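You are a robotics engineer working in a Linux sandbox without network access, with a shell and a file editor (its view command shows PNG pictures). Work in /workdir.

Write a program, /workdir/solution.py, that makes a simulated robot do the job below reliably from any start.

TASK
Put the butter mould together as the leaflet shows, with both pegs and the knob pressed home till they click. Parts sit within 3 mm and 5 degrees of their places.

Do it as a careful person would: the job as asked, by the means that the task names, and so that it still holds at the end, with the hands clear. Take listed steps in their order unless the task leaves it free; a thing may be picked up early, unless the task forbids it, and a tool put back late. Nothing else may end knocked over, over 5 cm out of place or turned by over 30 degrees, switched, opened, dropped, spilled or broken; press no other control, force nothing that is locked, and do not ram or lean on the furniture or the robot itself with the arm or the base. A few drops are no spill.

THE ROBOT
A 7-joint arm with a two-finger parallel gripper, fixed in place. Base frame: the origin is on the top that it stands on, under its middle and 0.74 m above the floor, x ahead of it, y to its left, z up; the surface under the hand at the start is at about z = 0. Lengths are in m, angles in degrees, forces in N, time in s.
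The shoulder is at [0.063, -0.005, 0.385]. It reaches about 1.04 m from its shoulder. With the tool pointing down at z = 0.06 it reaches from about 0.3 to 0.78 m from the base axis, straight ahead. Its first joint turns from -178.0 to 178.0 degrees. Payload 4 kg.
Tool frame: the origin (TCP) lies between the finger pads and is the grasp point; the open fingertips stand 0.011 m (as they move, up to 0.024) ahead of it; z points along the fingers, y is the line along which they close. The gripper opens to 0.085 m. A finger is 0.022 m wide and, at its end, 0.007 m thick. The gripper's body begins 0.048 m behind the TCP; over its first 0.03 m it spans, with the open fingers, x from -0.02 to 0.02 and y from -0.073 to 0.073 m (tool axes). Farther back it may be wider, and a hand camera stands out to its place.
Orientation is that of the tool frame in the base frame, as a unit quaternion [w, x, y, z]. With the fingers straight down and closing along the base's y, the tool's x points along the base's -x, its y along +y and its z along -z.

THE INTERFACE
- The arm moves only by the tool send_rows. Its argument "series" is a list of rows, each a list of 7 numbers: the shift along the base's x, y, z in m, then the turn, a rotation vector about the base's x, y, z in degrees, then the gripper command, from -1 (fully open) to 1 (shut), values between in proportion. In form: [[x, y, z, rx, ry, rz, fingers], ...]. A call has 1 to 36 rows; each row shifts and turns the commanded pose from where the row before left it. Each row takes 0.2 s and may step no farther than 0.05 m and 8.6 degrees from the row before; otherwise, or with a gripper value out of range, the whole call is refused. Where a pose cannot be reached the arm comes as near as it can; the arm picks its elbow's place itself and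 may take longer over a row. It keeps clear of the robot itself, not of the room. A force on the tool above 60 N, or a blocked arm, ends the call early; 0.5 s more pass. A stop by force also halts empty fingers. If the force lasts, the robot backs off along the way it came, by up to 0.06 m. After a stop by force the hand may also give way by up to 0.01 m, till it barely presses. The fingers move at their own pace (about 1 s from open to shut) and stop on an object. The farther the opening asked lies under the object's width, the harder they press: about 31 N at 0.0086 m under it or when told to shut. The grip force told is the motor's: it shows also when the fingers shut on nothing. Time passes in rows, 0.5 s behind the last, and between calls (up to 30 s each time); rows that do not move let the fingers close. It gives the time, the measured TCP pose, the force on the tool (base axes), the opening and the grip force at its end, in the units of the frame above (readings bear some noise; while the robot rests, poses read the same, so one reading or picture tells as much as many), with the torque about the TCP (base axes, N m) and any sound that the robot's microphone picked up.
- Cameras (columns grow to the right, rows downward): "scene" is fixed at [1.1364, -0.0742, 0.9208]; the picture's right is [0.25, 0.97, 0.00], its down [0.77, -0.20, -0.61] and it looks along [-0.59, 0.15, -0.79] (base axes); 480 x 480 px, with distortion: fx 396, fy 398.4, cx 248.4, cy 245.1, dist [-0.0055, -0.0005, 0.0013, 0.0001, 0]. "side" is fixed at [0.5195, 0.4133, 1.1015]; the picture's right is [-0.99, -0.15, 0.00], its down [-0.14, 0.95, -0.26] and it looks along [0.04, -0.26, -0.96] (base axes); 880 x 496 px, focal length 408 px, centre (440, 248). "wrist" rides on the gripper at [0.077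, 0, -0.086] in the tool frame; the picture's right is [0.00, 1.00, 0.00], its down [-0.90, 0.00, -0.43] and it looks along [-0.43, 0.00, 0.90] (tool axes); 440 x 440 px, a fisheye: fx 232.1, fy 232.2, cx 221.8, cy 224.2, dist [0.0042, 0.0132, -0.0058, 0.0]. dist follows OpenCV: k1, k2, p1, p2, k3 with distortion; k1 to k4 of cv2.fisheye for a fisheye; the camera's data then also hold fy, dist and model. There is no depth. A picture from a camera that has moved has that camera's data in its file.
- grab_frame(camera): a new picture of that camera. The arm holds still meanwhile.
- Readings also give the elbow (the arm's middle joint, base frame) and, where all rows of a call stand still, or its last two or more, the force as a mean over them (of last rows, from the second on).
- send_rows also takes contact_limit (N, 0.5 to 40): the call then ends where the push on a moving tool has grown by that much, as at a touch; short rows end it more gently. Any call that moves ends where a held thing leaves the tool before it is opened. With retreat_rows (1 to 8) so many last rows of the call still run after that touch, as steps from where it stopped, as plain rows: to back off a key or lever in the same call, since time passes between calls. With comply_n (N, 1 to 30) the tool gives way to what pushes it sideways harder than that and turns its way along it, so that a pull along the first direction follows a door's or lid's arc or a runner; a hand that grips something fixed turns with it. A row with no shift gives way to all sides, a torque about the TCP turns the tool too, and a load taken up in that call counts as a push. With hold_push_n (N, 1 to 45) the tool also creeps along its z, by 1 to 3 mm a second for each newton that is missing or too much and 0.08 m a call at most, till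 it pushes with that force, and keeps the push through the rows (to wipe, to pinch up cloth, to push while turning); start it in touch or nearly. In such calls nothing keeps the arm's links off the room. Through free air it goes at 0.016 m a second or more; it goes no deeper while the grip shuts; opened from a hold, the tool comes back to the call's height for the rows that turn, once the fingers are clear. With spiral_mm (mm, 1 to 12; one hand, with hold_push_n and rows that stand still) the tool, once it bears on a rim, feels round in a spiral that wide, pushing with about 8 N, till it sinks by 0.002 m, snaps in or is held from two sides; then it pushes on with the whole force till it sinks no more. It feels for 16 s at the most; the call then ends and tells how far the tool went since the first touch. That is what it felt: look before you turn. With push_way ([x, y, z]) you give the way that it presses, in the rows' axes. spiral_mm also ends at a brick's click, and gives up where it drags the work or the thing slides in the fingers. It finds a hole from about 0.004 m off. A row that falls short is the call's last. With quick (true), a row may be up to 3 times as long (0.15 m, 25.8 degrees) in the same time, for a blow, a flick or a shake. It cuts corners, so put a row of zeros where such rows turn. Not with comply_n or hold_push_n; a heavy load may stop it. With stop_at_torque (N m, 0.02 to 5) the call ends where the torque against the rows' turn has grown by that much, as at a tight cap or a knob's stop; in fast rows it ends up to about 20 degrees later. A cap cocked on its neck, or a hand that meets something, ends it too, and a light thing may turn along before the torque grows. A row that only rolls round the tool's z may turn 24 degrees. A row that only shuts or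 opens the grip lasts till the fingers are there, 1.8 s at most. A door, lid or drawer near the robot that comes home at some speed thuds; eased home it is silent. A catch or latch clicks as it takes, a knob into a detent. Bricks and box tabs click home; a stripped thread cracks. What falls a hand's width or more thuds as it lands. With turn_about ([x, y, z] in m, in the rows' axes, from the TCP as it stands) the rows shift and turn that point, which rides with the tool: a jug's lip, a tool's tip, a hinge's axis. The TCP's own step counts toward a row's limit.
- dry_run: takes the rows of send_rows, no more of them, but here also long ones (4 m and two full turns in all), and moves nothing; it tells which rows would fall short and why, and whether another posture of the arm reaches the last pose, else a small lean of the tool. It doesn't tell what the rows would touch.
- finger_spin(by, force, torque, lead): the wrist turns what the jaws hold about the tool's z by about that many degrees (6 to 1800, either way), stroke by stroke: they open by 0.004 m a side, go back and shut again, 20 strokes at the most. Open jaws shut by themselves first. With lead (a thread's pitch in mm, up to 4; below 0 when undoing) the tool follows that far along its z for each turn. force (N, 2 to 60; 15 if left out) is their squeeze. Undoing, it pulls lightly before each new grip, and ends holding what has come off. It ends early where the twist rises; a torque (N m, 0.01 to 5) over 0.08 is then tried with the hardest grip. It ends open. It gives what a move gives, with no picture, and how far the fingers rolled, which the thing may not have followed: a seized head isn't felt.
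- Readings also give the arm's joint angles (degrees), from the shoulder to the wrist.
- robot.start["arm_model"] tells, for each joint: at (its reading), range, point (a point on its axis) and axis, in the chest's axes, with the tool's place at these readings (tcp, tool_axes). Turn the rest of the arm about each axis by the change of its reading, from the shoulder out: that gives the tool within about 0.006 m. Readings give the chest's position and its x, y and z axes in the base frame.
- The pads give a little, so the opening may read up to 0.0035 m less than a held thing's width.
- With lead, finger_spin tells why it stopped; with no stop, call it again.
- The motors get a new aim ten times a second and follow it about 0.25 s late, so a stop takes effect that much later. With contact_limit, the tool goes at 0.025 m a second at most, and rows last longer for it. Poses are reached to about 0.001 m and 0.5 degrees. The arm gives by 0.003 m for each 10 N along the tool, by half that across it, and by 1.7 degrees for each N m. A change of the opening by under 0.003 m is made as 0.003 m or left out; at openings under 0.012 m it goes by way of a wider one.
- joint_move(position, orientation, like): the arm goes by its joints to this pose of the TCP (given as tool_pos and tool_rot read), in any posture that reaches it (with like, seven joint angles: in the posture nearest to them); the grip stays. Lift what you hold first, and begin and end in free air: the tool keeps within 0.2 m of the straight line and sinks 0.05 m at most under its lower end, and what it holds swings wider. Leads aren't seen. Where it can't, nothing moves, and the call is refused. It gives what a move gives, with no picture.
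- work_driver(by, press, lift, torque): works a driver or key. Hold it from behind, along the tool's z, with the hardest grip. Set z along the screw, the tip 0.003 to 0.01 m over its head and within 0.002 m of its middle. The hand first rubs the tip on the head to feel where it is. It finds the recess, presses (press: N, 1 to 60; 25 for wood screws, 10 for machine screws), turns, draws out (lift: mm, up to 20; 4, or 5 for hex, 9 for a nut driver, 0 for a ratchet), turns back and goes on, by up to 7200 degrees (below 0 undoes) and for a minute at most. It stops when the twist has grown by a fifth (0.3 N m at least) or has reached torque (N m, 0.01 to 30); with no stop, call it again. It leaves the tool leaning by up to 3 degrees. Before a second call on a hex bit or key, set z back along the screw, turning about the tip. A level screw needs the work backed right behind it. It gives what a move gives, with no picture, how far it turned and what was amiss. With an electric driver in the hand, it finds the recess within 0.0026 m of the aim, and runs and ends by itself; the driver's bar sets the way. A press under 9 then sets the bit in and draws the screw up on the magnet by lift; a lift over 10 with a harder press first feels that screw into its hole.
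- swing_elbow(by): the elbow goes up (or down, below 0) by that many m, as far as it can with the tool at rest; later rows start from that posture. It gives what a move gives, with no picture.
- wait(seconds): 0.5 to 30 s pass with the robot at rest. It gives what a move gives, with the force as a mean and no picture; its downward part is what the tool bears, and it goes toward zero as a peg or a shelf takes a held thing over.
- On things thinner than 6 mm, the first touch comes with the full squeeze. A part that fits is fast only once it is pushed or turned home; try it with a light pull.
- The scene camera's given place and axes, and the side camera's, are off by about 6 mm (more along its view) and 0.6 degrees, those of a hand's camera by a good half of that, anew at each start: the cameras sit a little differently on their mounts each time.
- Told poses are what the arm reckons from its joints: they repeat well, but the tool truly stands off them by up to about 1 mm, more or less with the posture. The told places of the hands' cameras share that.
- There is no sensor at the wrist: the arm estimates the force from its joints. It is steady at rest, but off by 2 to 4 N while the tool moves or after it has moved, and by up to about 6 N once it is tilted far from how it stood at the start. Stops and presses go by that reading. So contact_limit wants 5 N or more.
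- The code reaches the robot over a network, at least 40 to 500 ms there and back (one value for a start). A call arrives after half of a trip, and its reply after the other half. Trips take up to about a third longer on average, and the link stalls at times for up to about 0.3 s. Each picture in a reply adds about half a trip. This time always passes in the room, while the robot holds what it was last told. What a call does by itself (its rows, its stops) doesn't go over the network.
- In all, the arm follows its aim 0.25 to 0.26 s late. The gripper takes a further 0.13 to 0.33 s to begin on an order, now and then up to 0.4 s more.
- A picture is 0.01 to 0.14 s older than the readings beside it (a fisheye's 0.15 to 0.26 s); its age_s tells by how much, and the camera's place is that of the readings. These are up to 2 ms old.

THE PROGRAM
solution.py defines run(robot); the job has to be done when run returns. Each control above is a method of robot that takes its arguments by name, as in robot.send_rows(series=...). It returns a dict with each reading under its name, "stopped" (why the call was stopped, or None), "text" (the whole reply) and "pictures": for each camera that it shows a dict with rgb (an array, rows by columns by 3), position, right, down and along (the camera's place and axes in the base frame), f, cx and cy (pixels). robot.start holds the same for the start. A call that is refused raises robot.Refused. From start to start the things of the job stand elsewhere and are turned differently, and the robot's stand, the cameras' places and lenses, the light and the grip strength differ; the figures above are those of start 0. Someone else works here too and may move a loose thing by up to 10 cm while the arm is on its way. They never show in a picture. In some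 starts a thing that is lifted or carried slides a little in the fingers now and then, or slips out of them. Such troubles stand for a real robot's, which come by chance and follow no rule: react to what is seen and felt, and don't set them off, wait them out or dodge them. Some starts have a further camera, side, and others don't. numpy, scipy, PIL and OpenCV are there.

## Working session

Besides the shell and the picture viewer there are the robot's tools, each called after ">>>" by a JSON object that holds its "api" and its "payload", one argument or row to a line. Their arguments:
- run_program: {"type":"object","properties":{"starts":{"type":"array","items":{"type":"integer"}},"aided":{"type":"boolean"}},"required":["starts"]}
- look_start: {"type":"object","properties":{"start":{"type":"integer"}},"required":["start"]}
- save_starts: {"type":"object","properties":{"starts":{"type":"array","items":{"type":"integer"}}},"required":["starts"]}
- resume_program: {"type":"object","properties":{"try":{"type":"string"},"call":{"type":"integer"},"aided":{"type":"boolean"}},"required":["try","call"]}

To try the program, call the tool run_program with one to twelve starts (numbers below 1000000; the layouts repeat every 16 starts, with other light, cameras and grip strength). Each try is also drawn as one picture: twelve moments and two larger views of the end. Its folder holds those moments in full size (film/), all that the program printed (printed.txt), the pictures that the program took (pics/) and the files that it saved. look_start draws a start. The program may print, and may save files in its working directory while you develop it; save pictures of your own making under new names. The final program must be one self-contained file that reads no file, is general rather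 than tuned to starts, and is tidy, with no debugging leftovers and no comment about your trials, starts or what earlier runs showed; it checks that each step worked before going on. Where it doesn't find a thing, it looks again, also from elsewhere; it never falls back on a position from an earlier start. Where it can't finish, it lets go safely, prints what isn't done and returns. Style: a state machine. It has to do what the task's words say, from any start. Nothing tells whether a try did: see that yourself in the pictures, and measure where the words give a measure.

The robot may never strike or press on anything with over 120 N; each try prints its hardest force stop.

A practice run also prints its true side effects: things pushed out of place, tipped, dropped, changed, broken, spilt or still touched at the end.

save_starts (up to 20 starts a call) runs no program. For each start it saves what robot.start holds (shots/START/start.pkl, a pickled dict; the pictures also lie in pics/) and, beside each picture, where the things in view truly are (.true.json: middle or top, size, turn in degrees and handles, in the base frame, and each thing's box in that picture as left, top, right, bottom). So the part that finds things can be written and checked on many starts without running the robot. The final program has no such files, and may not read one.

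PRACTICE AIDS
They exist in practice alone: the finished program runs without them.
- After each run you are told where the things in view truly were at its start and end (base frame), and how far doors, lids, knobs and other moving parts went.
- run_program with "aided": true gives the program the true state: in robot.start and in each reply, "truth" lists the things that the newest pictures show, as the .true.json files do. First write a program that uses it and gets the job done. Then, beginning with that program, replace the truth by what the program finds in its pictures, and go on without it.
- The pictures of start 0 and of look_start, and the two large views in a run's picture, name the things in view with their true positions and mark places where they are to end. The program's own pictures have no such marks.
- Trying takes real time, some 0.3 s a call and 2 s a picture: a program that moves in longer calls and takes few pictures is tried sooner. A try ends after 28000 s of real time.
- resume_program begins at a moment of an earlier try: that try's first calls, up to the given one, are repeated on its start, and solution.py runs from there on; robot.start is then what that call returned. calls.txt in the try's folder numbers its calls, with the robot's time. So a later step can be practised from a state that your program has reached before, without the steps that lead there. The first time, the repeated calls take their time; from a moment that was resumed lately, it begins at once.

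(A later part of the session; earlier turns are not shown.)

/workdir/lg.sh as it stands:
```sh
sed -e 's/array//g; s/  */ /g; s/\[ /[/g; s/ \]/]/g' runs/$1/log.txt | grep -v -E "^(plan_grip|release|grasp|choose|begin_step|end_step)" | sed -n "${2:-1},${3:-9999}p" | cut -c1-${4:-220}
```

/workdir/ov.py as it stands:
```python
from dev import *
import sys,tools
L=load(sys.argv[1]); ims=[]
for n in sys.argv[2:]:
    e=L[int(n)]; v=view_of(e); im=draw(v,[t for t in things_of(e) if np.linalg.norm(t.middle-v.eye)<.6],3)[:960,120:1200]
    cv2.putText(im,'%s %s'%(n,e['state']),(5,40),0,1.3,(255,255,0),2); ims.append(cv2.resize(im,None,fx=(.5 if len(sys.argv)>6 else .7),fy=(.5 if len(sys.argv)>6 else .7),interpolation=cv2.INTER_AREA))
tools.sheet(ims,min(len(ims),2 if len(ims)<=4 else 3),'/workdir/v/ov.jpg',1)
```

```bash
cd /workdir && sh lg.sh 015_start15 1 600 200 | grep -v -E "^(approach|check|lift|carry)" | awk '/^locate yoke/{f=1} f' | head -190; python ov.py 015_start0 23 26 27 28 29 30
```

```text
locate yoke t500.2 pic 67
 track yoke True [180. 223. 22.] by [0. 0. 0.] TRUE-est [-0.1 -0.4 -0.] tilt 0/0.0 yaw 133.0/133.2
 track collar False [336. 355. 14.] by [0. 0. 0.] TRUE-est [-0. 0.8 -0.] tilt 0/0.0 yaw 41.0/-0.0
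 track peg False [258. 331. 18.] by [0. 0. 0.] TRUE-est [0.1 -1.2 -0.8] tilt 90/90.0 yaw -69.0/20.6
 plan 8.6 direct True w50 open 60 tilt 7 tcp [23. 0. 25.]
 send 1 {} t527 z41.1 off [-0.1 0.1 0.2] F [0.1 -0.6 0.7] w50.0 
 part [-0.4 -0.1 -0.3 0.1 -0.2 0.3] TRUE-est [0. -0.4 -0.7] tilt 0/0.2 yaw 133.0/-47.6
 stance 1.7 tilt 7 early -0
align yoke t538.0 pic 71
 part [-0.3 -0.1 -0.3 0.1 -0.1 0.2] TRUE-est [-0.1 0. 0.2] tilt 0/0.1 yaw 46.0/-133.9
 part [-0.3 -0.1 -0.3 0. -0.1 0.2] TRUE-est [-0.1 -0.1 -0.2] tilt 0/0.1 yaw 46.0/-133.9
 part [-0.2 -0. -0.2 0. -0.1 0.2] TRUE-est [-0.1 -0.2 0.2] tilt 0/0.1 yaw 46.0/-134.2
insert yoke t545.0 pic 74
 lowered [0. 0.] to -0.0: 0.3
 at [-0.8 0. 0.4 0. 0.1 -0.1]
 in_place True 0.8 mm 0.4 deg TRUE-est [-0.2 -0.8 0.1] tilt 0/0.0 yaw 46.0/45.9
locate peg t561.4 pic 75
 track peg True [219. 293. 17.] by [-0. -0. -0.] TRUE-est [-0.2 0.5 0.1] tilt 90/88.7 yaw 43.0/-46.9
 plan 24.8 direct False w18 open 28 tilt 1 tcp [20. 0. 34.]
 send 1 {} t588 z37.3 off [-0.4 0.5 -0.1] F [-0.1 -1.4 0.1] w17.5 
 part SLID [-2.7 -0.5 1.4 0.1 -0.2 -0.2] TRUE-est [-0.8 1.3 1.2] tilt 90/88.3 yaw 43.0/126.6
 stance 1.7 tilt 7 early -0
lay_down peg t593.1 pic 79
locate peg t618.5 pic 79
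 track peg True [100. 448. 9.] by [-0. -1. 1.] TRUE-est [0.4 -0.1 -0.2] tilt 90/89.7 yaw -135.0/135.5
 plan 15.3 direct True w18 open 28 tilt 37 tcp [20. 0. 42.]
 send 1 {} t658 z28.7 off [0.1 -0.1 -0.1] F [1. -2.1 -0.1] w17.5 
 part [-0.1 0.1 -0.1 0. 0. -0.] TRUE-est [1.2 -0.5 -0.2] tilt 90/89.7 yaw -135.0/-73.9
 stance 6.8 tilt 53 early 14
align peg t674.8 pic 83
 part SLID [-2.3 -0. 0.4 0. 6.6 -0.] TRUE-est [-0.5 0.4 -0.6] tilt 0/6.6 yaw -69.0/-59.2
 mould True [-0.23 -2.14 0.07 0.08]
lay_down peg t674.8 pic 84
 send 18 {'contact_limit': 6} t693 z30.5 off [-0.1 0.1 3.1] F [-2.1 0.4 1.8] w17.5 STOP row 18: touch 
locate peg t699.2 pic 84
 track peg True [100. 450. 10.] by [0. 0. 1.] TRUE-est [-0.3 -0.3 -0.8] tilt 90/90.7 yaw 90.0/180.0
 plan 13.4 direct True w18 open 28 tilt 46 tcp [-19. 0. 44.]
 send 1 {} t739 z28.1 off [0.5 0.3 -0.1] F [-1.6 0. 1.8] w17.5 
 part [0.3 -0. 0.3 0. 0. -0.] TRUE-est [-1.6 -0.1 -0.7] tilt 90/90.7 yaw 90.0/-166.0
 stance 5.3 tilt 45 early 14
align peg t757.8 pic 88
 part SLID [2.8 0.1 1.1 -0.1 -6.4 -0.] TRUE-est [-0.1 -0. -1.2] tilt 1/6.4 yaw -70.0/121.1
 stance 4.3 tilt 39 early 11
align peg t765.0 pic 89
 part [2.8 0.1 1.1 -0.1 -6.4 -0.] TRUE-est [0.7 0.7 -1.] tilt 6/0.3 yaw 65.0/-104.1
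 mould True [-0.01 2.03 -0.27 -0.07]
 hole [-0.38 -0.31]
 part [2.8 0.1 1.1 -0.1 -6.4 -0.] TRUE-est [-0.1 0.9 -1.3] tilt 6/0.3 yaw 65.0/-104.2
 hole [-0.23 -0.2]
 part SLID [4.5 -0. 3.2 0.2 -6.5 -0.1] TRUE-est [-0. 1.4 1.6] tilt 6/0.5 yaw 65.0/-104.3
 stance 3.9 tilt 39 early 8
align peg t776.6 pic 92
 part SLID [-0.8 0.1 3.7 -0. -0.4 -0.1] TRUE-est [2.1 -1.1 0.8] tilt 6/6.0 yaw -40.0/151.1
 mould True [0.23 -0.98 -0.08 0.14]
 stance 5.0 tilt 45 early 11
align peg t780.7 pic 93
 part [-0.8 0.1 3.7 -0. -0.4 -0.1] TRUE-est [2.8 0.4 -0.] tilt 1/0.3 yaw -10.0/-179.1
 hole [-0.39 -0.26]
 part [-0.7 0.1 3.7 -0. -0.4 -0.1] TRUE-est [2.5 -0.1 0.3] tilt 0/0.4 yaw -10.0/-179.0
 hole [-0.33 -0.18]
 part [-0.7 0.1 3.7 -0. -0.4 -0.1] TRUE-est [2.3 -0.1 0.5] tilt 0/0.3 yaw -10.0/-179.0
insert peg t788.3 pic 96
 send 9 {'contact_limit': 8} t792 z148.2 off [0.2 -0.1 7.8] F [-2.7 0.9 2.] w17.5 STOP row 7: touch 
 lowered [-0.33 -0.18] to 19.8: 27.6
 send 8 {'contact_limit': 8} t796 z148.2 off [0.6 0.2 7.8] F [-1.4 1. 3.4] w17.5 STOP row 5: touch 
 lowered [0.97 -0.18] to 19.8: 27.6
 send 8 {'contact_limit': 8} t800 z148.1 off [-0.4 -0.4 7.7] F [-2.2 -0.3 3.] w17.5 STOP row 6: touch 
 lowered [0.32 0.94] to 19.8: 27.5
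 send 8 {'contact_limit': 8} t805 z148.3 off [0.6 0.1 7.9] F [-1.6 0.2 1.8] w17.5 STOP row 5: touch 
 lowered [-0.98 0.94] to 19.8: 27.7
 lowered [-1.63 -0.18] to 19.8: 19.4
 lowered [0. 0.] to 11.0: 12.0
 at [0.7 -0.3 12. -0.1 0. 0.1]
press peg t819.1 pic 96
 send 1 {} t828 z193.3 off [0.5 0.5 0.1] F [0.2 -0.4 0.4] w0.0 
 send 36 {'contact_limit': 20} t834 z143.1 off [-0.9 0.5 30.2] F [0.4 -0.7 1.7] w0.0 STOP row 21: touch heard: snap
 send 4 {'hold_push_n': 30} t836 z142.7 off [0.9 -0.4 -0.4] F [-4.7 -1.1 30.7] w0.0 
 send 4 {'hold_push_n': 45} t838 z142.5 off [0. 0. -0.2] F [-7.2 -1.8 46.9] w0.0 
 send 4 {'hold_push_n': 45} t839 z142.5 off [0. 0. 0.] F [-6.8 -1.6 44.4] w0.0 
 send 8 {} t842 z176.1 off [0.2 0.2 -16.4] F [-0.1 -1.3 -0.8] w0.0 
 mould True [-0.09 0.81 -0.13 0.14]
press peg t843.8 pic 97
 send 1 {} t849 z192.7 off [-0.1 -0.1 -0.] F [-0.4 -1. -1.5] w0.0 
 send 36 {'contact_limit': 20} t856 z142.9 off [1.1 0.6 30.1] F [-0.7 0.4 1.4] w0.0 STOP row 21: touch 
 send 4 {'hold_push_n': 30} t857 z142.6 off [0.2 0. -0.3] F [-3.1 -0.2 29.] w0.0 
 send 4 {'hold_push_n': 45} t859 z142.4 off [0.1 0.1 -0.2] F [-5.8 -0.9 45.3] w0.0 
 send 4 {'hold_push_n': 45} t860 z142.4 off [0. 0. 0.] F [-5.6 -0.9 45.] w0.0 
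 send 8 {} t863 z175.4 off [-0.7 0.1 -17.] F [-0.5 -0.4 -1.1] w0.0 
 in_place True 0.5 mm 0.3 deg TRUE-est [0.2 -0.3 0.7] tilt 0/0.0 yaw -11.0/45.9
locate peg t865.1 pic 98
 track peg True [258. 330. 18.] by [-0. 0. 0.] TRUE-est [-0.4 0.2 -0.9] tilt 90/89.5 yaw -69.0/-159.3
 plan 24.6 direct False w18 open 28 tilt 0 tcp [-20. 0. 34.]
 send 1 {} t890 z38.3 off [-0.2 0.1 -0.] F [-0.1 -0.5 0.6] w17.5 
 part [0.4 -0. 0.1 0. 0. 0.1] TRUE-est [-0.2 0.3 -1.] tilt 90/89.2 yaw -70.0/-145.9
 stance 5.0 tilt 45 early 11
lay_down peg t894.9 pic 102
 send 18 {'contact_limit': 6} t906 z30.4 off [0.3 -0.2 3.9] F [0.4 -0.7 1.2] w17.5 STOP row 18: touch 
locate peg t912.1 pic 102
 track peg True [100. 450. 9.] by [-0. 1. -0.] TRUE-est [-0.1 -0.3 -0.4] tilt 90/92.1 yaw 0.0/89.9
 plan 24.8 direct False w18 open 28 tilt 2 tcp [-20. 0. 34.]
 send 1 {} t937 z29.7 off [0.2 -0. 0.3] F [0. 0.4 0.9] w17.5 
 part [-0. -0.1 -0. 0. -0. -0.1] TRUE-est [0.2 0.3 -1.7] tilt 90/92.1 yaw 0.0/94.9
 stance 5.0 tilt 45 early 11
lay_down peg t941.7 pic 106
 send 18 {'contact_limit': 6} t958 z29.9 off [-0.3 -0.9 3.5] F [-0.2 -1.4 0.4] w17.5 STOP row 18: touch 
locate peg t963.8 pic 106
 track peg True [99. 449. 10.] by [-1. 0. 0.] TRUE-est [0. -0.4 -0.6] tilt 90/89.8 yaw -135.0/135.2
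 plan 14.0 direct True w18 open 28 tilt 37 tcp [-20. 0. 42.]
 send 1 {} t994 z29.6 off [-0.1 -0.2 0.2] F [0.7 -2. -1.] w17.5 
 part [-0.1 -0. -0. 0. -0. 0.] TRUE-est [1.7 -1.4 -0.2] tilt 90/90.1 yaw -136.0/-50.1
 stance 7.4 tilt 53 early 14
align peg t1013.0 pic 110
 part [-0.1 -0. -0.1 0. -0. -0.] TRUE-est [-0.2 0. -2.7] tilt 1/0.2 yaw 91.0/-74.1
 mould True [0.39 1.35 0.06 0.18]
 hole [-0.29 0.36]
 part SLID [-2.8 0.4 1.6 -0.1 1.1 0.1] TRUE-est [0.5 -0. 0.1] tilt 1/1.0 yaw 91.0/-74.2
 stance 6.8 tilt 51 early 11
align peg t1019.6 pic 112
 part [-2.8 0.3 1.6 -0.1 1. 0.1] TRUE-est [0.5 -0.1 0.5] tilt 1/0.2 yaw 92.0/-73.7
 hole [0.1 0.03]
 part [-2.7 0.3 1.6 -0.1 1. 0.1] TRUE-est [0.9 -0.2 0.5] tilt 1/0.2 yaw 92.0/-73.7
 hole [0.04 0.04]
 part [-2.7 0.3 1.6 -0.1 1. 0.1] TRUE-est [0.9 -0.3 0.8] tilt 2/0.3 yaw 92.0/-73.8
insert peg t1027.0 pic 115
 lowered [0.04 0.04] to 19.8: 19.9
 send 7 {'contact_limit': 8} t1034 z134.7 off [0.2 0.2 4.6] F [1.2 -1.4 -0.3] w17.5 STOP row 7: touch 
 lowered [0. 0.] to 11.0: 15.6
 lowered [1.3 0.] to 11.0: 11.9
 at [0.6 0.7 12. -0.2 -0.2 0.3]
press peg t1044.6 pic 115
 send 1 {} t1053 z193.0 off [-0.1 0.2 0.1] F [0.2 -0.8 0.] w0.0 
 send 36 {'contact_limit': 20} t1060 z143.1 off [0.7 -0.4 30.2] F [-1.2 -0.9 1.2] w0.0 STOP row 22: touch heard: snap
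 send 4 {'hold_push_n': 30} t1061 z142.7 off [0.3 0.2 -0.4] F [-8.1 -5.7 29.9] w0.0 
 send 4 {'hold_push_n': 45} t1063 z142.5 off [-0.1 0. -0.2] F [-12.5 -8. 45.9] w0.0 
 send 4 {'hold_push_n': 45} t1064 z142.5 off [0. 0. 0.] F [-12.5 -8.3 45.2] w0.0 
 send 8 {} t1067 z169.7 off [-0.8 0.1 -22.8] F [0.1 -0.6 -0.6] w0.0 
 mould True [-0.14 -1.73 0.06 -0.35]
press peg t1069.1 pic 116
 send 1 {} t1075 z193.0 off [-0.2 -0.2 -0.] F [-0.2 0.1 -1.4] w0.0 
 send 36 {'contact_limit': 20} t1081 z142.7 off [0.1 0.4 29.7] F [-0.1 0.9 1.2] w0.0 STOP row 22: touch 
 send 4 {'hold_push_n': 30} t1083 z142.4 off [0.5 0.2 -0.3] F [-7.5 -3.8 30.2] w0.0 
 send 4 {'hold_push_n': 45} t1085 z142.3 off [0. 0. -0.1] F [-11.5 -5.7 44.] w0.0 
 send 4 {'hold_push_n': 45} t1086 z142.3 off [0. 0. 0.] F [-10.9 -4.7 43.8] w0.0 
 send 8 {} t1089 z170.7 off [-0.2 -0.1 -21.6] F [-0.1 -0.1 -1.6] w0.0 
 in_place True 0.7 mm 0.0 deg TRUE-est [-0.7 0.9 0.4] tilt 0/0.0 yaw 92.0/45.8
locate collar t1090.8 pic 117
 track collar True [336. 355. 14.] by [-1. 0. 0.] TRUE-est [0.3 0.8 -0.] tilt 0/0.0 yaw 41.0/-0.1
 plan 4.6 direct True w32 open 42 tilt 0 tcp [0. 0. -16.]
 cpu 6.7
 send 1 {} t1122 z35.4 off [-0.2 0.1 0.1] F [-0.2 0.9 0.1] w31.8 
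 part [-0.2 -0. -0.1 0. -0.1 0.] TRUE-est [-0.5 0.5 0.4] tilt 0/179.8 yaw 41.0/75.1
 stance 0.3 tilt 0 early 0
align collar t1132.7 pic 121
 part [-0.3 -0. -0.1 0. -0.1 0.] TRUE-est [0.1 0.4 0.1] tilt 0/179.9 yaw -18.0/15.9
 part [-0.3 0. -0.1 -0. -0.1 -0.] TRUE-est [0.6 0.5 -0.2] tilt 0/179.9 yaw -18.0/15.9
 part SLID [1.6 0.1 0.8 -0. -6.4 0.] TRUE-est [1. 0.7 0.7] tilt 0/173.6 yaw -18.0/15.9
 stance 0.5 tilt 6 early 0
align collar t1141.9 pic 124
 part [1.6 0.1 0.8 -0. -6.3 0.] TRUE-est [1.1 0.5 0.7] tilt 7/179.5 yaw -19.0/15.6
 part [1.5 0.1 0.8 -0. -6.4 0.] TRUE-est [1. 1.1 1.4] tilt 6/179.8 yaw -19.0/15.5
 part [1.5 0. 0.8 -0. -6.4 0.] TRUE-est [0.4 0.3 0.6] tilt 7/179.5 yaw -18.0/16.0
insert collar t1149.4 pic 127
 lowered [0. 0.] to -3.0: -0.8
 at [1. 0.3 0.8 -0.4 0.3 -0.2]
locate collar t1162.8 pic 128
 track collar True [420. 132. 107.] by [2. -0. -1.] TRUE-est [0.7 0.5 0.9] tilt 0/2.8 yaw -19.0/23.7
 in_place True 1.3 mm 2.8 deg TRUE-est [1.4 0.4 -0.2] tilt 0/0.0 yaw -19.0/45.8
locate knob t1172.4 pic 130
 track knob True [239. 480. 20.] by [-0. 1. 1.] TRUE-est [-0.3 -0.5 -1.5] tilt 90/89.5 yaw 41.0/131.8
 plan 7.9 direct True w36 open 46 tilt 45 tcp [11. 0. 25.]
 send 1 {} t1206 z31.4 off [-0.3 0.8 0.6] F [1.1 -1.1 -0.2] w35.3 
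 part [0.3 -0. 0.2 0. 0. -0.] TRUE-est [1.6 -0.9 -3.5] tilt 90/89.5 yaw 42.0/-56.9
 stance 3.3 tilt 45 early 0
align knob t1224.6 pic 134
 part [0.2 -0. 0.1 0. -0. -0.] TRUE-est [0.2 -3. -2.4] tilt 1/0.3 yaw 171.0/91.1
 part SLID [-1.3 0. 2.6 0. 15. 0.] TRUE-est [0.6 -3.3 0.5] tilt 0/14.9 yaw 171.0/90.9
lay_down knob t1227.1 pic 136
 send 18 {'contact_limit': 6} t1240 z36.5 off [0.1 0.3 6.8] F [-0.7 -0.8 1.] w35.3 STOP row 16: touch 
locate knob t1246.0 pic 136
 track knob True [100. 438. 20.] by [-1. -12. -1.] TRUE-est [0.5 0.7 -2.] tilt 90/82.1 yaw -179.0/-89.6
 plan 7.7 direct True w36 open 46 tilt 33 tcp [-15. 0. 25.]
 send 1 {} t1271 z36.4 off [0.4 -0.2 0.4] F [-2.5 -1.4 1.9] w36.0 
 part SLID [-2.3 -0.1 1.7 0.1 3. -0.1] TRUE-est [-0.7 1.9 -1.2] tilt 90/85.0 yaw -180.0/-161.9
 stance 5.0 tilt 56 early -0
align knob t1291.7 pic 140
 part SLID [-3.7 -0.1 1.8 0.2 11.1 -0.2] TRUE-est [-1.7 2. -0.4] tilt 5/8.2 yaw 50.0/135.6
 mould True [-0.22 -2.39 -0.03 0.14]
lay_down knob t1291.7 pic 141
 send 18 {'contact_limit': 6} t1306 z39.4 off [0.4 -0.4 6.] F [-1.8 -1. 0.8] w36.0 STOP row 17: touch 
locate knob t1312.2 pic 141
```

View /workdir/v/ov.jpg

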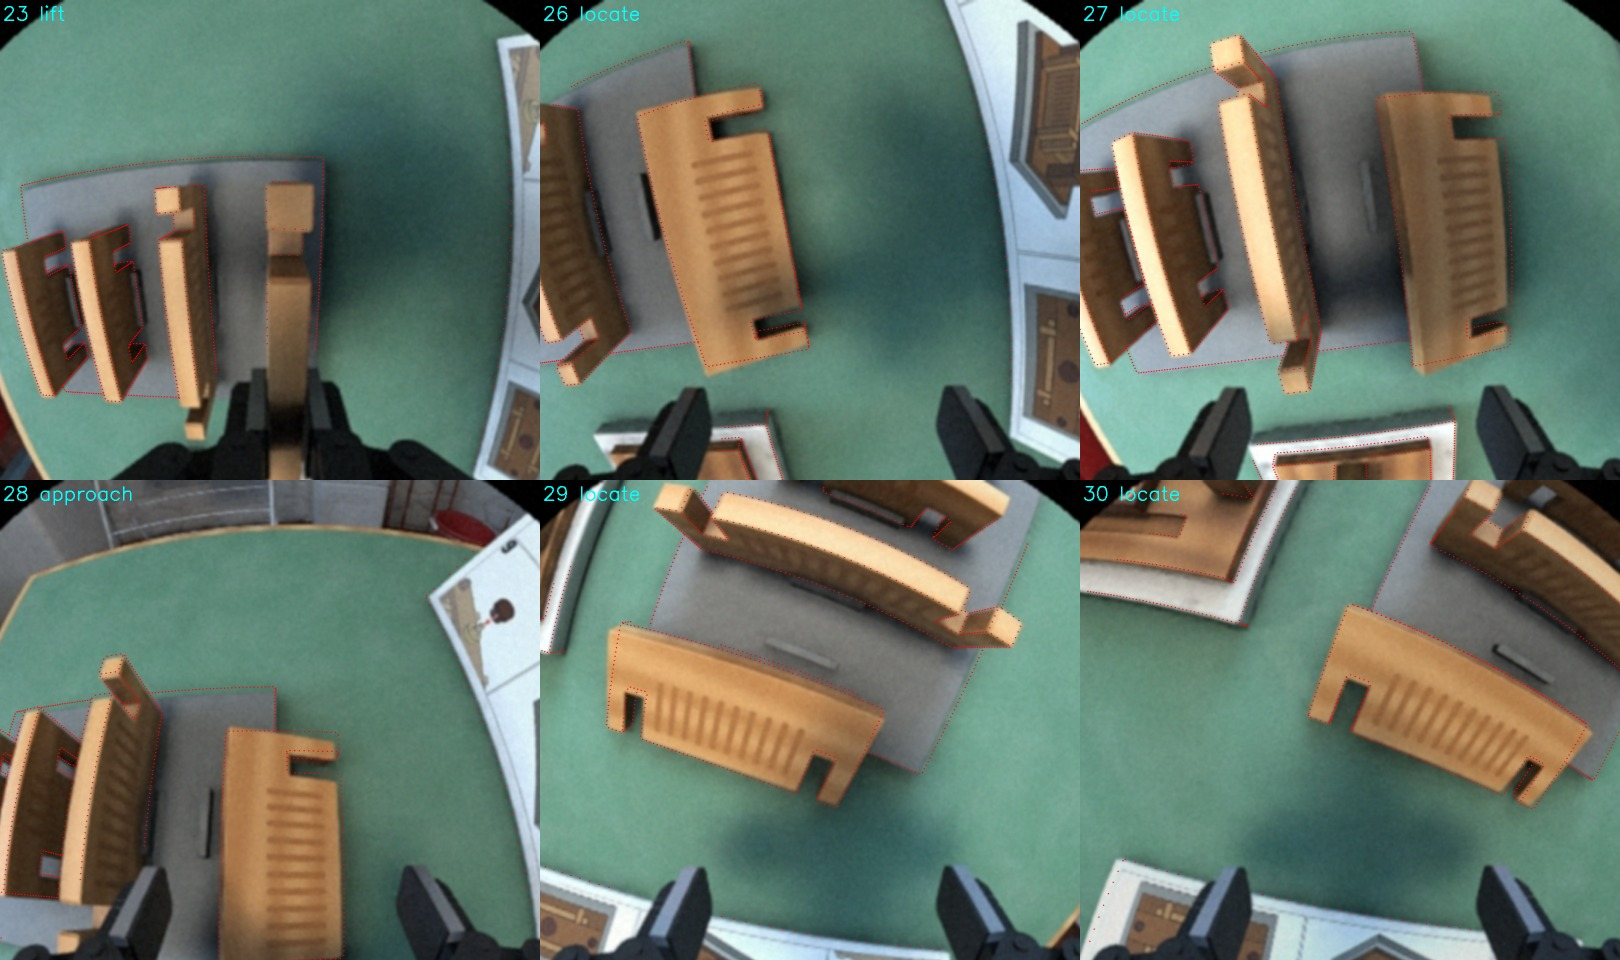

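```bash
cd /workdir; ls; wc -l src/*.py; cat mk.sh; cat src/10_geom.py src/20_parts.py
```

```text
build.py
core.py
dev.py
dev_tail.py
exp1.py
explib.py
lg.sh
meas.py
meas2.py
meas3.py
mk.sh
mount0.pkl
ov.py
pics
rt3.sh
runs
shots
solution.py
src
src_old1
start0
t1.py
t10.py
t11.py
t12.py
t13.py
t2.py
t3.py
t4.py
t5.py
t6.py
t7.py
t8.py
t9.py
tools.py
v
  261 src/10_geom.py
  163 src/20_parts.py
  336 src/30_vision.py
  208 src/35_world.py
  132 src/40_arm.py
  206 src/45_plan.py
  440 src/50_job.py
 1746 total
cd /workdir; python build.py; cat core.py dev_tail.py > solution.py
if [ -n "$1" ]; then python - "$1" "$2" <<'P'
import sys,pickle
b=open('/workdir/runs/%s/state%02d.pkl'%(sys.argv[1],int(sys.argv[2])),'rb').read()
open('/workdir/solution.py','a').write('_RESUME = %r\n'%b)
t=pickle.loads(b)['time']
print('call',[l for l in open('/workdir/runs/%s/calls.txt'%sys.argv[1]) if float(l.split()[1])<=t+0.051][-2:])
P
fi
python -c "import ast;ast.parse(open('/workdir/solution.py').read())"; python -m pyflakes core.py 2>/dev/null
import collections
import copy
import functools
import itertools

import cv2
import numpy as np
from scipy import linalg, ndimage
from scipy.spatial import ConvexHull, cKDTree
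from scipy.spatial.transform import Rotation

MM = 1e-3
X, Y, Z = np.eye(3)


# ---------------------------------------------------------------- poses (4 x 4 matrices)

def pose(R=None, p=(0, 0, 0)):
    T = np.eye(4)
    if R is not None:
        T[:3, :3] = R
    T[:3, 3] = p
    return T


def turn(axis, degrees):
    return cv2.Rodrigues(np.radians(degrees) * np.asarray(axis, float))[0]


def spin(axis, degrees):
    return pose(turn(axis, degrees))


def shift(x=0.0, y=0.0, z=0.0):
    return pose(None, (x, y, z))


def moved(T, by):
    return pose(T[:3, :3], T[:3, 3] + by)


def inv(T):
    return pose(T[:3, :3].T, -T[:3, :3].T @ T[:3, 3])


def apply(T, P):
    return np.asarray(P, float) @ T[:3, :3].T + T[:3, 3]


def unit(v):
    v = np.asarray(v, float)
    return v / np.maximum(np.linalg.norm(v, axis=-1, keepdims=True), 1e-12)


def rotvec(R):
    return Rotation.from_matrix(R).as_rotvec()


def step_pose(d):
    return pose(Rotation.from_rotvec(d[3:]).as_matrix(), d[:3])


def pose_step(T):
    return np.r_[T[:3, 3], rotvec(T[:3, :3])]


def between(A, B, share):
    """The pose that lies this share of the way from A to B."""
    R = Rotation.from_rotvec(share * rotvec(B[:3, :3] @ A[:3, :3].T)).as_matrix()
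    return pose(R @ A[:3, :3], A[:3, 3] + share * (B[:3, 3] - A[:3, 3]))


def apart(A, B):
    """The distance and the angle between two poses."""
    return np.linalg.norm(A[:3, 3] - B[:3, 3]), np.degrees(np.linalg.norm(rotvec(A[:3, :3] @ B[:3, :3].T)))


def frame_at(p):
    return pose(None, p)


def heading(v):
    return float(np.degrees(np.arctan2(v[1], v[0])))


def angle(a, b):
    return float(np.degrees(np.arccos(np.clip(unit(a) @ unit(b), -1, 1))))


def wrap(degrees, period=360.0):
    return (degrees + period / 2) % period - period / 2


def aligning(a, b):
    """The least rotation that takes direction a to direction b."""
    axis = np.cross(a, b)
    if np.linalg.norm(axis) < 1e-9:
        axis = np.cross(a, X if abs(a[0]) < 0.9 else Y)
    return turn(unit(axis), angle(a, b))


# ---------------------------------------------------------------- shapes (given in mm, kept in m)

def thinned(points, gap):
    """The points, less those that lie within `gap` of an earlier one that is kept."""
    keep, tree = np.ones(len(points), bool), cKDTree(points)
    for i in range(len(points)):
        if keep[i]:
            keep[tree.query_ball_point(points[i], gap)] = False
            keep[i] = True
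    return points[keep]


class Piece:
    """A convex solid."""

    def __init__(self, corners):
        self.corners = np.asarray(corners, float) * MM
        self.planes = np.unique(ConvexHull(self.corners).equations.round(7), axis=0)
        self.centre = (self.corners.min(0) + self.corners.max(0)) / 2
        self.radius = np.linalg.norm(self.corners - self.centre, axis=1).max()

    def distance(self, P):
        return (P @ self.planes[:, :3].T + self.planes[:, 3]).max(-1)

    def outline(self):
        return self.corners if self.radius < 0.05 else self.skin(self.radius / 4)

    def skin(self, spacing):
        """Points about `spacing` apart all over the solid, its corners among them."""
        points = [self.corners]
        for a, b, c in self.corners[ConvexHull(self.corners).simplices]:
            n = int(max(np.linalg.norm([b - a, c - a, c - b], axis=1)) / spacing * 1.5) + 1
            i, j = np.triu_indices(n + 1)
            points.append(a + np.outer(i, b - a) / n + np.outer(n - j, c - a) / n)
        points = np.concatenate(points)
        rank = (np.abs(points @ self.planes[:, :3].T + self.planes[:, 3]) < 1e-6).sum(1)
        return thinned(points[np.argsort(-rank, kind="stable")], 0.75 * spacing)

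    def hides(self, P, eye, slack):
        """Which of the points the solid hides from the eye."""
        hidden = np.zeros(len(P), bool)
        ray = eye - P
        t = np.clip(((self.centre - P) * ray).sum(1) / (ray * ray).sum(1), 0, 1)
        near = np.linalg.norm(P + t[:, None] * ray - self.centre, axis=1) < self.radius + abs(slack)
        if near.any():
            out = P[near] @ self.planes[:, :3].T + self.planes[:, 3] + slack
            rate = ray[near] @ self.planes[:, :3].T
            at = -out / np.where(np.abs(rate) < 1e-12, 1e-12, rate)
            enter = np.where(rate <= -1e-12, at, 0).max(1, initial=0)
            leave = np.where(rate > -1e-12, at, 1).min(1, initial=1)
            hidden[near] = enter < leave
        return hidden


def ring(r, z, n, at=(0, 0)):
    a = np.arange(n) * 2 * np.pi / n
    return np.c_[at[0] + r * np.cos(a), at[1] + r * np.sin(a), np.full(n, float(z))]


class Shape:
    """A union of convex pieces, with the edges by which a camera can follow it."""

    def __init__(self, spacing=2.5):
        self.spacing = spacing
        self.pieces, self.smooth = [], []
        self.points, self.tangents = np.zeros((0, 3)), np.zeros((0, 3))

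    def line(self, a, b):
        a, b = np.array(a, float), np.array(b, float)
        length = np.linalg.norm(b - a)
        if length > 3.5:
            t = np.linspace(1.7, length - 1.7, max(1, round((length - 3.4) / self.spacing) + 1)) / length
            self.points = np.r_[self.points, (a + t[:, None] * (b - a)) * MM]
            self.tangents = np.r_[self.tangents, np.tile(unit(b - a), (len(t), 1))]
        return self

    def loop(self, corners):
        for a, b in zip(corners, np.roll(corners, -1, axis=0)):
            self.line(a, b)
        return self

    def rectangle(self, x0, x1, y0, y1, z):
        return self.loop([(x0, y0, z), (x1, y0, z), (x1, y1, z), (x0, y1, z)])

    def circle(self, r, z, at=(0, 0)):
        n = max(20, round(2 * np.pi * r / self.spacing))
        self.points = np.r_[self.points, ring(r, z, n, at) * MM]
        self.tangents = np.r_[self.tangents, np.cross(Z, ring(1, 0, n))]
        return self

    def solid(self, x0, x1, y0, y1, z0, z1):
        self.pieces.append(Piece(list(itertools.product((x0, x1), (y0, y1), (z0, z1)))))
        return self

    def box(self, x0, x1, y0, y1, z0, z1, foot=True):
        self.solid(x0, x1, y0, y1, z0, z1).rectangle(x0, x1, y0, y1, z1)
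        if foot:
            self.rectangle(x0, x1, y0, y1, z0)
        for x, y in itertools.product((x0, x1), (y0, y1)):
            self.line((x, y, z0), (x, y, z1))
        return self

    def lathe(self, profile):
        """A convex turned piece round z; the profile lists (radius, height)."""
        self.pieces.append(Piece(np.concatenate([ring(r, z, 16) for r, z in profile])))
        self.smooth.append(np.concatenate([ring(r, z, 48) for r, z in profile]) * MM)
        return self

    def tube(self, inner, profile):
        """A turned piece with a bore, made of sectors."""
        rings = np.array([ring(r, z, 16) for r, z in profile + [(inner, profile[0][1]), (inner, profile[-1][1])]])
        self.pieces += [Piece(np.r_[rings[:, k - 1], rings[:, k]]) for k in range(16)]
        self.smooth.append(np.concatenate([ring(r, z, 48) for r, z in profile]) * MM)
        return self.circle(inner, profile[0][1]).circle(inner, profile[-1][1])

    def add(self, other, T):
        for piece in other.pieces:
            self.pieces.append(Piece(apply(T, piece.corners) / MM))
        self.smooth += [apply(T, cloud) for cloud in other.smooth]
        self.points = np.r_[self.points, apply(T, other.points)]
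        self.tangents = np.r_[self.tangents, other.tangents @ T[:3, :3].T]
        return self

    def hides(self, P, eye, slack):
        hidden = np.zeros(len(P), bool)
        for piece in self.pieces:
            hidden |= piece.hides(P, eye, slack)
        return hidden

    def distance(self, P):
        return np.min([piece.distance(P) for piece in self.pieces], axis=0)

    def skin(self, spacing):
        spacing = max(spacing, max(piece.radius for piece in self.pieces) / 16)
        points = np.concatenate([piece.skin(spacing) for piece in self.pieces])
        return points[self.distance(points) > -0.1 * MM]

    def flesh(self, low, high):
        """Points spread evenly through the inside."""
        points = np.random.default_rng(0).uniform(low, high, (3000, 3))
        return points[self.distance(points) < 0][:300]

    def contour(self, eye):
        """Points and tangents of the edges and outlines that the eye sees (shape's own frame)."""
        P, T = [self.points], [self.tangents]
        for cloud in self.smooth:
            view = aligning(unit(cloud.mean(0) - eye), Z)
            q = (cloud - eye) @ view.T
            flat = q[:, :2] / q[:, 2:] * np.linalg.norm(cloud.mean(0) - eye)
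            order = ConvexHull(flat).vertices
            order = np.r_[order, order[0]]
            run = np.r_[0, np.cumsum(np.linalg.norm(np.diff(flat[order], axis=0), axis=1))]
            s = np.arange(0, run[-1], 0.6 * self.spacing * MM)
            along = lambda u: np.stack([np.interp(u % run[-1], run, c) for c in cloud[order].T], 1)
            P.append(along(s))
            T.append(unit(along(s + 0.5 * MM) - along(s - 0.5 * MM)))
        P, T = np.concatenate(P), np.concatenate(T)
        seen = ~self.hides(P, eye, 0.15 * MM)
        return P[seen], T[seen]
# ---------------------------------------------------------------- the things of the job

class Kind:
    """What is known of a sort of thing: shape, colour, how it can lie and where the jaws can take it.

    `rests` are the directions of its own frame that may point up, the usual ones first. `holds` are
    (closing axis, width, point between the pads, awkwardness). `flips` are the axes of half turns
    about its middle that leave it as it was; a `round` thing is the same at any turn about its z.
    `dyed` is the body that shows the colour, where that is not the whole shape.
    """

    def __init__(self, name, shape, colour, rests=(Z,), holds=(), flips=(), round=False, dyed=None):
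        self.name, self.shape, self.colour, self.holds, self.round = name, shape, colour, holds, round
        self.dyed = (dyed or shape).pieces
        self.corners = np.concatenate([piece.corners for piece in shape.pieces])
        self.middle = (self.corners.min(0) + self.corners.max(0)) / 2
        self.half = self.corners.max(0) - self.middle
        self.radius = np.linalg.norm(self.corners - self.middle, axis=1).max()
        self.skin = shape.skin(5 * MM if self.radius > 0.03 else 3 * MM)
        self.flesh = shape.flesh(self.corners.min(0), self.corners.max(0))
        self.flips = [np.eye(4)] + [shift(*self.middle) @ spin(axis, 180) @ shift(*-self.middle) for axis in flips]
        turns = range(0, 360, 15) if round else [0]
        self.symmetries = np.array([flip @ spin(Z, degrees) for flip in self.flips for degrees in turns])
        self.rests = []
        for up in rests:
            T = pose(aligning(unit(up), Z))
            self.rests.append(moved(T, -np.r_[apply(T, self.middle)[:2], apply(T, self.corners)[:, 2].min()]))


class Thing:
    """One thing in the room; T is its pose, or None while it is not found."""

    def __init__(self, kind, T=None):
        self.kind, self.T = kind, T

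    @property
    def middle(self):
        return apply(self.T, self.kind.middle)

    def distance(self, P):
        return self.kind.shape.distance(apply(inv(self.T), P))


def base_shape():
    shape = Shape().box(-119.7, 119.7, -74.9, 74.9, 0, 19, foot=False).box(-109.75, 109.75, -54.8, 54.8, 19, 32)
    shape.rectangle(-30.6, 30.6, -14.3, 14.3, 32)
    for k in (-1, 1):
        shape.rectangle(-75.3, 75.3, k * 25.6, k * 38.3, 32)
        shape.box(k * 96 - 10.8, k * 96 + 10.8, -10.8, 10.8, 32, 90).circle(3.9, 90, (k * 96, 0))
    return shape


def wall_shape(length, height, notch, root, notches_up):
    inner, outer = notch
    level = (lambda z: z) if notches_up else (lambda z: height - z)
    half = [(length, 0), (length, height), (outer, height), (outer, root), (inner, root), (inner, height)]
    outline = [(x, level(z)) for x, z in half] + [(-x, level(z)) for x, z in half[::-1]]
    shape = Shape()
    for y in (-5.9, 5.9):
        shape.loop([(x, y, z) for x, z in outline])
    for x, z in outline:
        shape.line((x, -5.9, z), (x, 5.9, z))
    shape.solid(-length, length, -5.9, 5.9, level(0), level(root)).solid(-inner, inner, -5.9, 5.9, 0, height)
    return shape.solid(outer, length, -5.9, 5.9, 0, height).solid(-length, -outer, -5.9, 5.9, 0, height)


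def board_shape():
    shape = Shape().box(-120, 120, -120, 120, 0, 8, foot=False).add(PEG_HOLDER, np.eye(4))
    return shape.solid(-65, -55, 54, 118, 8, 16).solid(55, 65, 54, 118, 8, 16)


def leaflet_shape():
    shape = Shape(10).loop([(-210, -96, 0), (210, -96, 0), (210, 39, 265), (-210, 39, 265)])
    shape.pieces.append(Piece([(x, y, z) for x in (-210, 210) for y, z in ((-96, 0), (39, 265), (96, 0))]))
    return shape


PEG_HOLDER = Shape().box(-110, -20, -100, -70, 8, 26, foot=False).circle(4.5, 26, (-90, -85)).circle(4.5, 26, (-40, -85))
PLINTH = Shape().solid(-110, 110, -55, 55, 19, 32)
BASE = Kind("base", base_shape(), "wood", flips=[Z], dyed=PLINTH)
RACK = Kind("slotted board", Shape().box(-90, 90, -110, 110, 0, 8, foot=False), "slate", flips=[Z])
BOARD = Kind("butter board", board_shape(), "slate", dyed=Shape().solid(-120, 120, -120, 120, 0, 8))
STAND = Kind("robot's stand", Shape().solid(-100, 121, -140, 209, 60, 98).solid(-100, 140, -90, 90, 0, 60)
             .solid(-85, -15, 115, 185, 0, 900), "slate")
LEAFLET = Kind("leaflet", leaflet_shape(), "white")
BLOCK = Kind("carved block", Shape().box(-49.4, 49.4, -25.4, 25.4, 8, 20).solid(-30, 30, -14, 14, 0, 8), "carved",
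             rests=[Z, -Z, Y, X], flips=[Z],
             holds=[(Y, 51, (0, 0, 14), 0), (Y, 51, (25, 0, 14), 1), (Y, 51, (-25, 0, 14), 1)])
LONG_SIDE = Kind("long side", wall_shape(74.6, 64, (49.4, 62.6), 34.5, True), "beech", rests=[Z, Y, -Z, X], flips=[Z],
                 holds=[(Y, 12, (0, 0, 50), 0), (Y, 12, (0, 0, 14), 1), (Y, 12, (35, 0, 45), 2), (Y, 12, (-35, 0, 45), 2),
                        (Z, 64, (0, 0, 32), 1), (Z, 64, (35, 0, 32), 1), (Z, 64, (-35, 0, 32), 1)])
SHORT_END = Kind("short end", wall_shape(51.5, 58, (25.3, 38.8), 28, False), "beech", rests=[Z, Y, -Z, X], flips=[Z],
                 holds=[(Y, 12, (0, 0, 46), 0), (Y, 12, (0, 0, 14), 1), (Y, 12, (14, 0, 44), 2), (Y, 12, (-14, 0, 44), 2),
                        (Z, 58, (0, 0, 29), 1), (Z, 58, (14, 0, 29), 1), (Z, 58, (-14, 0, 29), 1)])
PLUNGER = Kind("plunger", Shape().box(-49.4, 49.4, -25.4, 25.4, 0, 10).lathe([(8, 10), (8, 75), (7, 76)])
               .lathe([(5, 76), (5, 86), (4, 87)]), "beech", rests=[Z, (0, 1, -0.27), (1, 0, -0.58)], flips=[Z],
               holds=[(X, 16, (0, 0, 62), 0), (Y, 16, (0, 0, 62), 0), (Y, 51, (30, 0, 5), 4), (Y, 51, (-30, 0, 5), 4)])
YOKE = Kind("yoke", Shape().box(-109.8, 109.8, -24.9, 24.9, 0, 12).circle(8.1, 12).circle(8.1, 0)
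            .circle(4, 12, (96, 0)).circle(4, 12, (-96, 0)).circle(4, 0, (96, 0)).circle(4, 0, (-96, 0)), "beech",
            rests=[Z, Y], flips=[X, Y, Z],
            holds=[(Y, 50, (0, 0, 6), 0), (Y, 50, (25, 0, 6), 2), (Y, 50, (-25, 0, 6), 2), (Z, 12, (22, 0, 6), 2)])
PEG = Kind("peg", Shape(1.5).lathe([(2.6, 0), (4, 2.5), (4, 27.8)]).lathe([(9, 27.8), (9, 40.2), (6, 44.4)]).circle(6, 44.4),
           "walnut", rests=[X, Z, -Z], round=True,
           holds=[(Y, 18, (0, 0, 34), 0), (Y, 8, (0, 0, 14), 3), (Z, 45, (0, 0, 22.2), 2)])
COLLAR = Kind("collar", Shape(2).tube(8.5, [(15.2, 0), (15.9, 0.7), (15.9, 11.3), (15.2, 12)]), "brass",
              rests=[Z, (0.42, 0, 1), X], flips=[X], round=True, dyed=Shape().lathe([(15.9, 0), (15.9, 12)]),
              holds=[(Y, 32, (0, 0, 6), 0), (Z, 12, (0, 0, 6), 2)])
KNOB = Kind("knob", Shape(2).lathe([(12.4, 0), (12.4, 2.5), (11, 6)])
            .lathe([(11, 6), (16.8, 12), (17.8, 17.7), (17.6, 22), (15, 26), (8, 28.5), (1, 29)]), "walnut",
            rests=[Z, (1, 0, 0.29), -Z], round=True, holds=[(Y, 35.6, (0, 0, 18), 0), (Z, 29, (0, 0, 14.5), 3)])


class Step:
    """A step of the leaflet: a part, its place on the base (mm, degrees) and how far it slides down to it (mm).

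    A part that `clicks` is pressed home with the fingertips, so it may be let go that many mm early.
    """

    def __init__(self, kind, place, depth, yaw=0, clicks=()):
        self.kind, self.depth, self.clicks = kind, depth * MM, np.array(clicks) * MM
        self.T = frame_at(np.array(place) * MM) @ spin(Z, yaw)


STEPS = [Step(BLOCK, (0, 0, 26), 6),
         Step(LONG_SIDE, (0, -32, 26), 18), Step(LONG_SIDE, (0, 32, 26), 18),
         Step(SHORT_END, (-56, 0, 32), 58, yaw=90), Step(SHORT_END, (56, 0, 32), 58, yaw=90),
         Step(PLUNGER, (0, 0, 46), 44),
         Step(YOKE, (0, 0, 90), 43),
         Step(PEG, (-96, 0, 74.2), 27.8, clicks=(0, 4, 8, 11, 14)),
         Step(PEG, (96, 0, 74.2), 27.8, clicks=(0, 4, 8, 11, 14)),
         Step(COLLAR, (0, 0, 102), 31),
         Step(KNOB, (0, 0, 122), 11, clicks=(0,))]


# ---------------------------------------------------------------- the hand

SPAN = 0.0853


def fingertip(opening):
    """How far the fingertips stand ahead of the TCP."""
    return np.sqrt(0.0575 ** 2 - (0.037 - (SPAN - opening) / 2) ** 2) - 0.033


@functools.lru_cache(maxsize=None)
def hand(opening_mm):
    """The gripper in the tool frame: its shape, points all over it, its camera and wrist, and each point's berth."""
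    u, t = opening_mm / 2, fingertip(opening_mm * MM) / MM
    outlines = [(11, [(u, t), (u + 7, t), (u + 7, t - 38), (u, t - 38)]),
                (14, [(u + 6, t - 12), (u + 13, t - 14), (u + 31, t - 45), (u + 31, t - 57), (u + 2, t - 51)]),
                (20, [(u + 1, t - 40), (u + 14, t - 40), (6, -80), (20, -84)]),
                (14, [(u + 17, t - 51), (u + 32, t - 51), (u / 4 + 60, -u / 2 - 72), (30, -92), (24, -75)])]
    shape = Shape()
    for half, outline in outlines:
        for side in (-1, 1):
            shape.pieces.append(Piece([(x, side * y, z) for x in (-half, half) for y, z in outline]))
    shape.pieces.append(Piece([(x * a, y * b, z) for a, b, z in ((22, 40, -60), (38, 43, -95), (40, 43, -150))
                               for x in (-1, 1) for y in (-1, 1)]))
    sight = copy.deepcopy(shape)
    shape.lathe([(50, -330), (50, -150)]).solid(30, 115, -24, 24, -130, -72).solid(30, 88, -48, 48, -185, -135)
    skin = [piece.skin(spacing * MM) for piece, spacing in zip(shape.pieces, [3.5] * 2 + [7] * 2 + [14] * 5 + [22] * 3)]
    berth = np.repeat([0] * 2 + [1] * 2 + [3] * 4 + [6] + [10] * 3, [len(points) for points in skin]) * MM
    return sight, np.concatenate(skin), berth
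```

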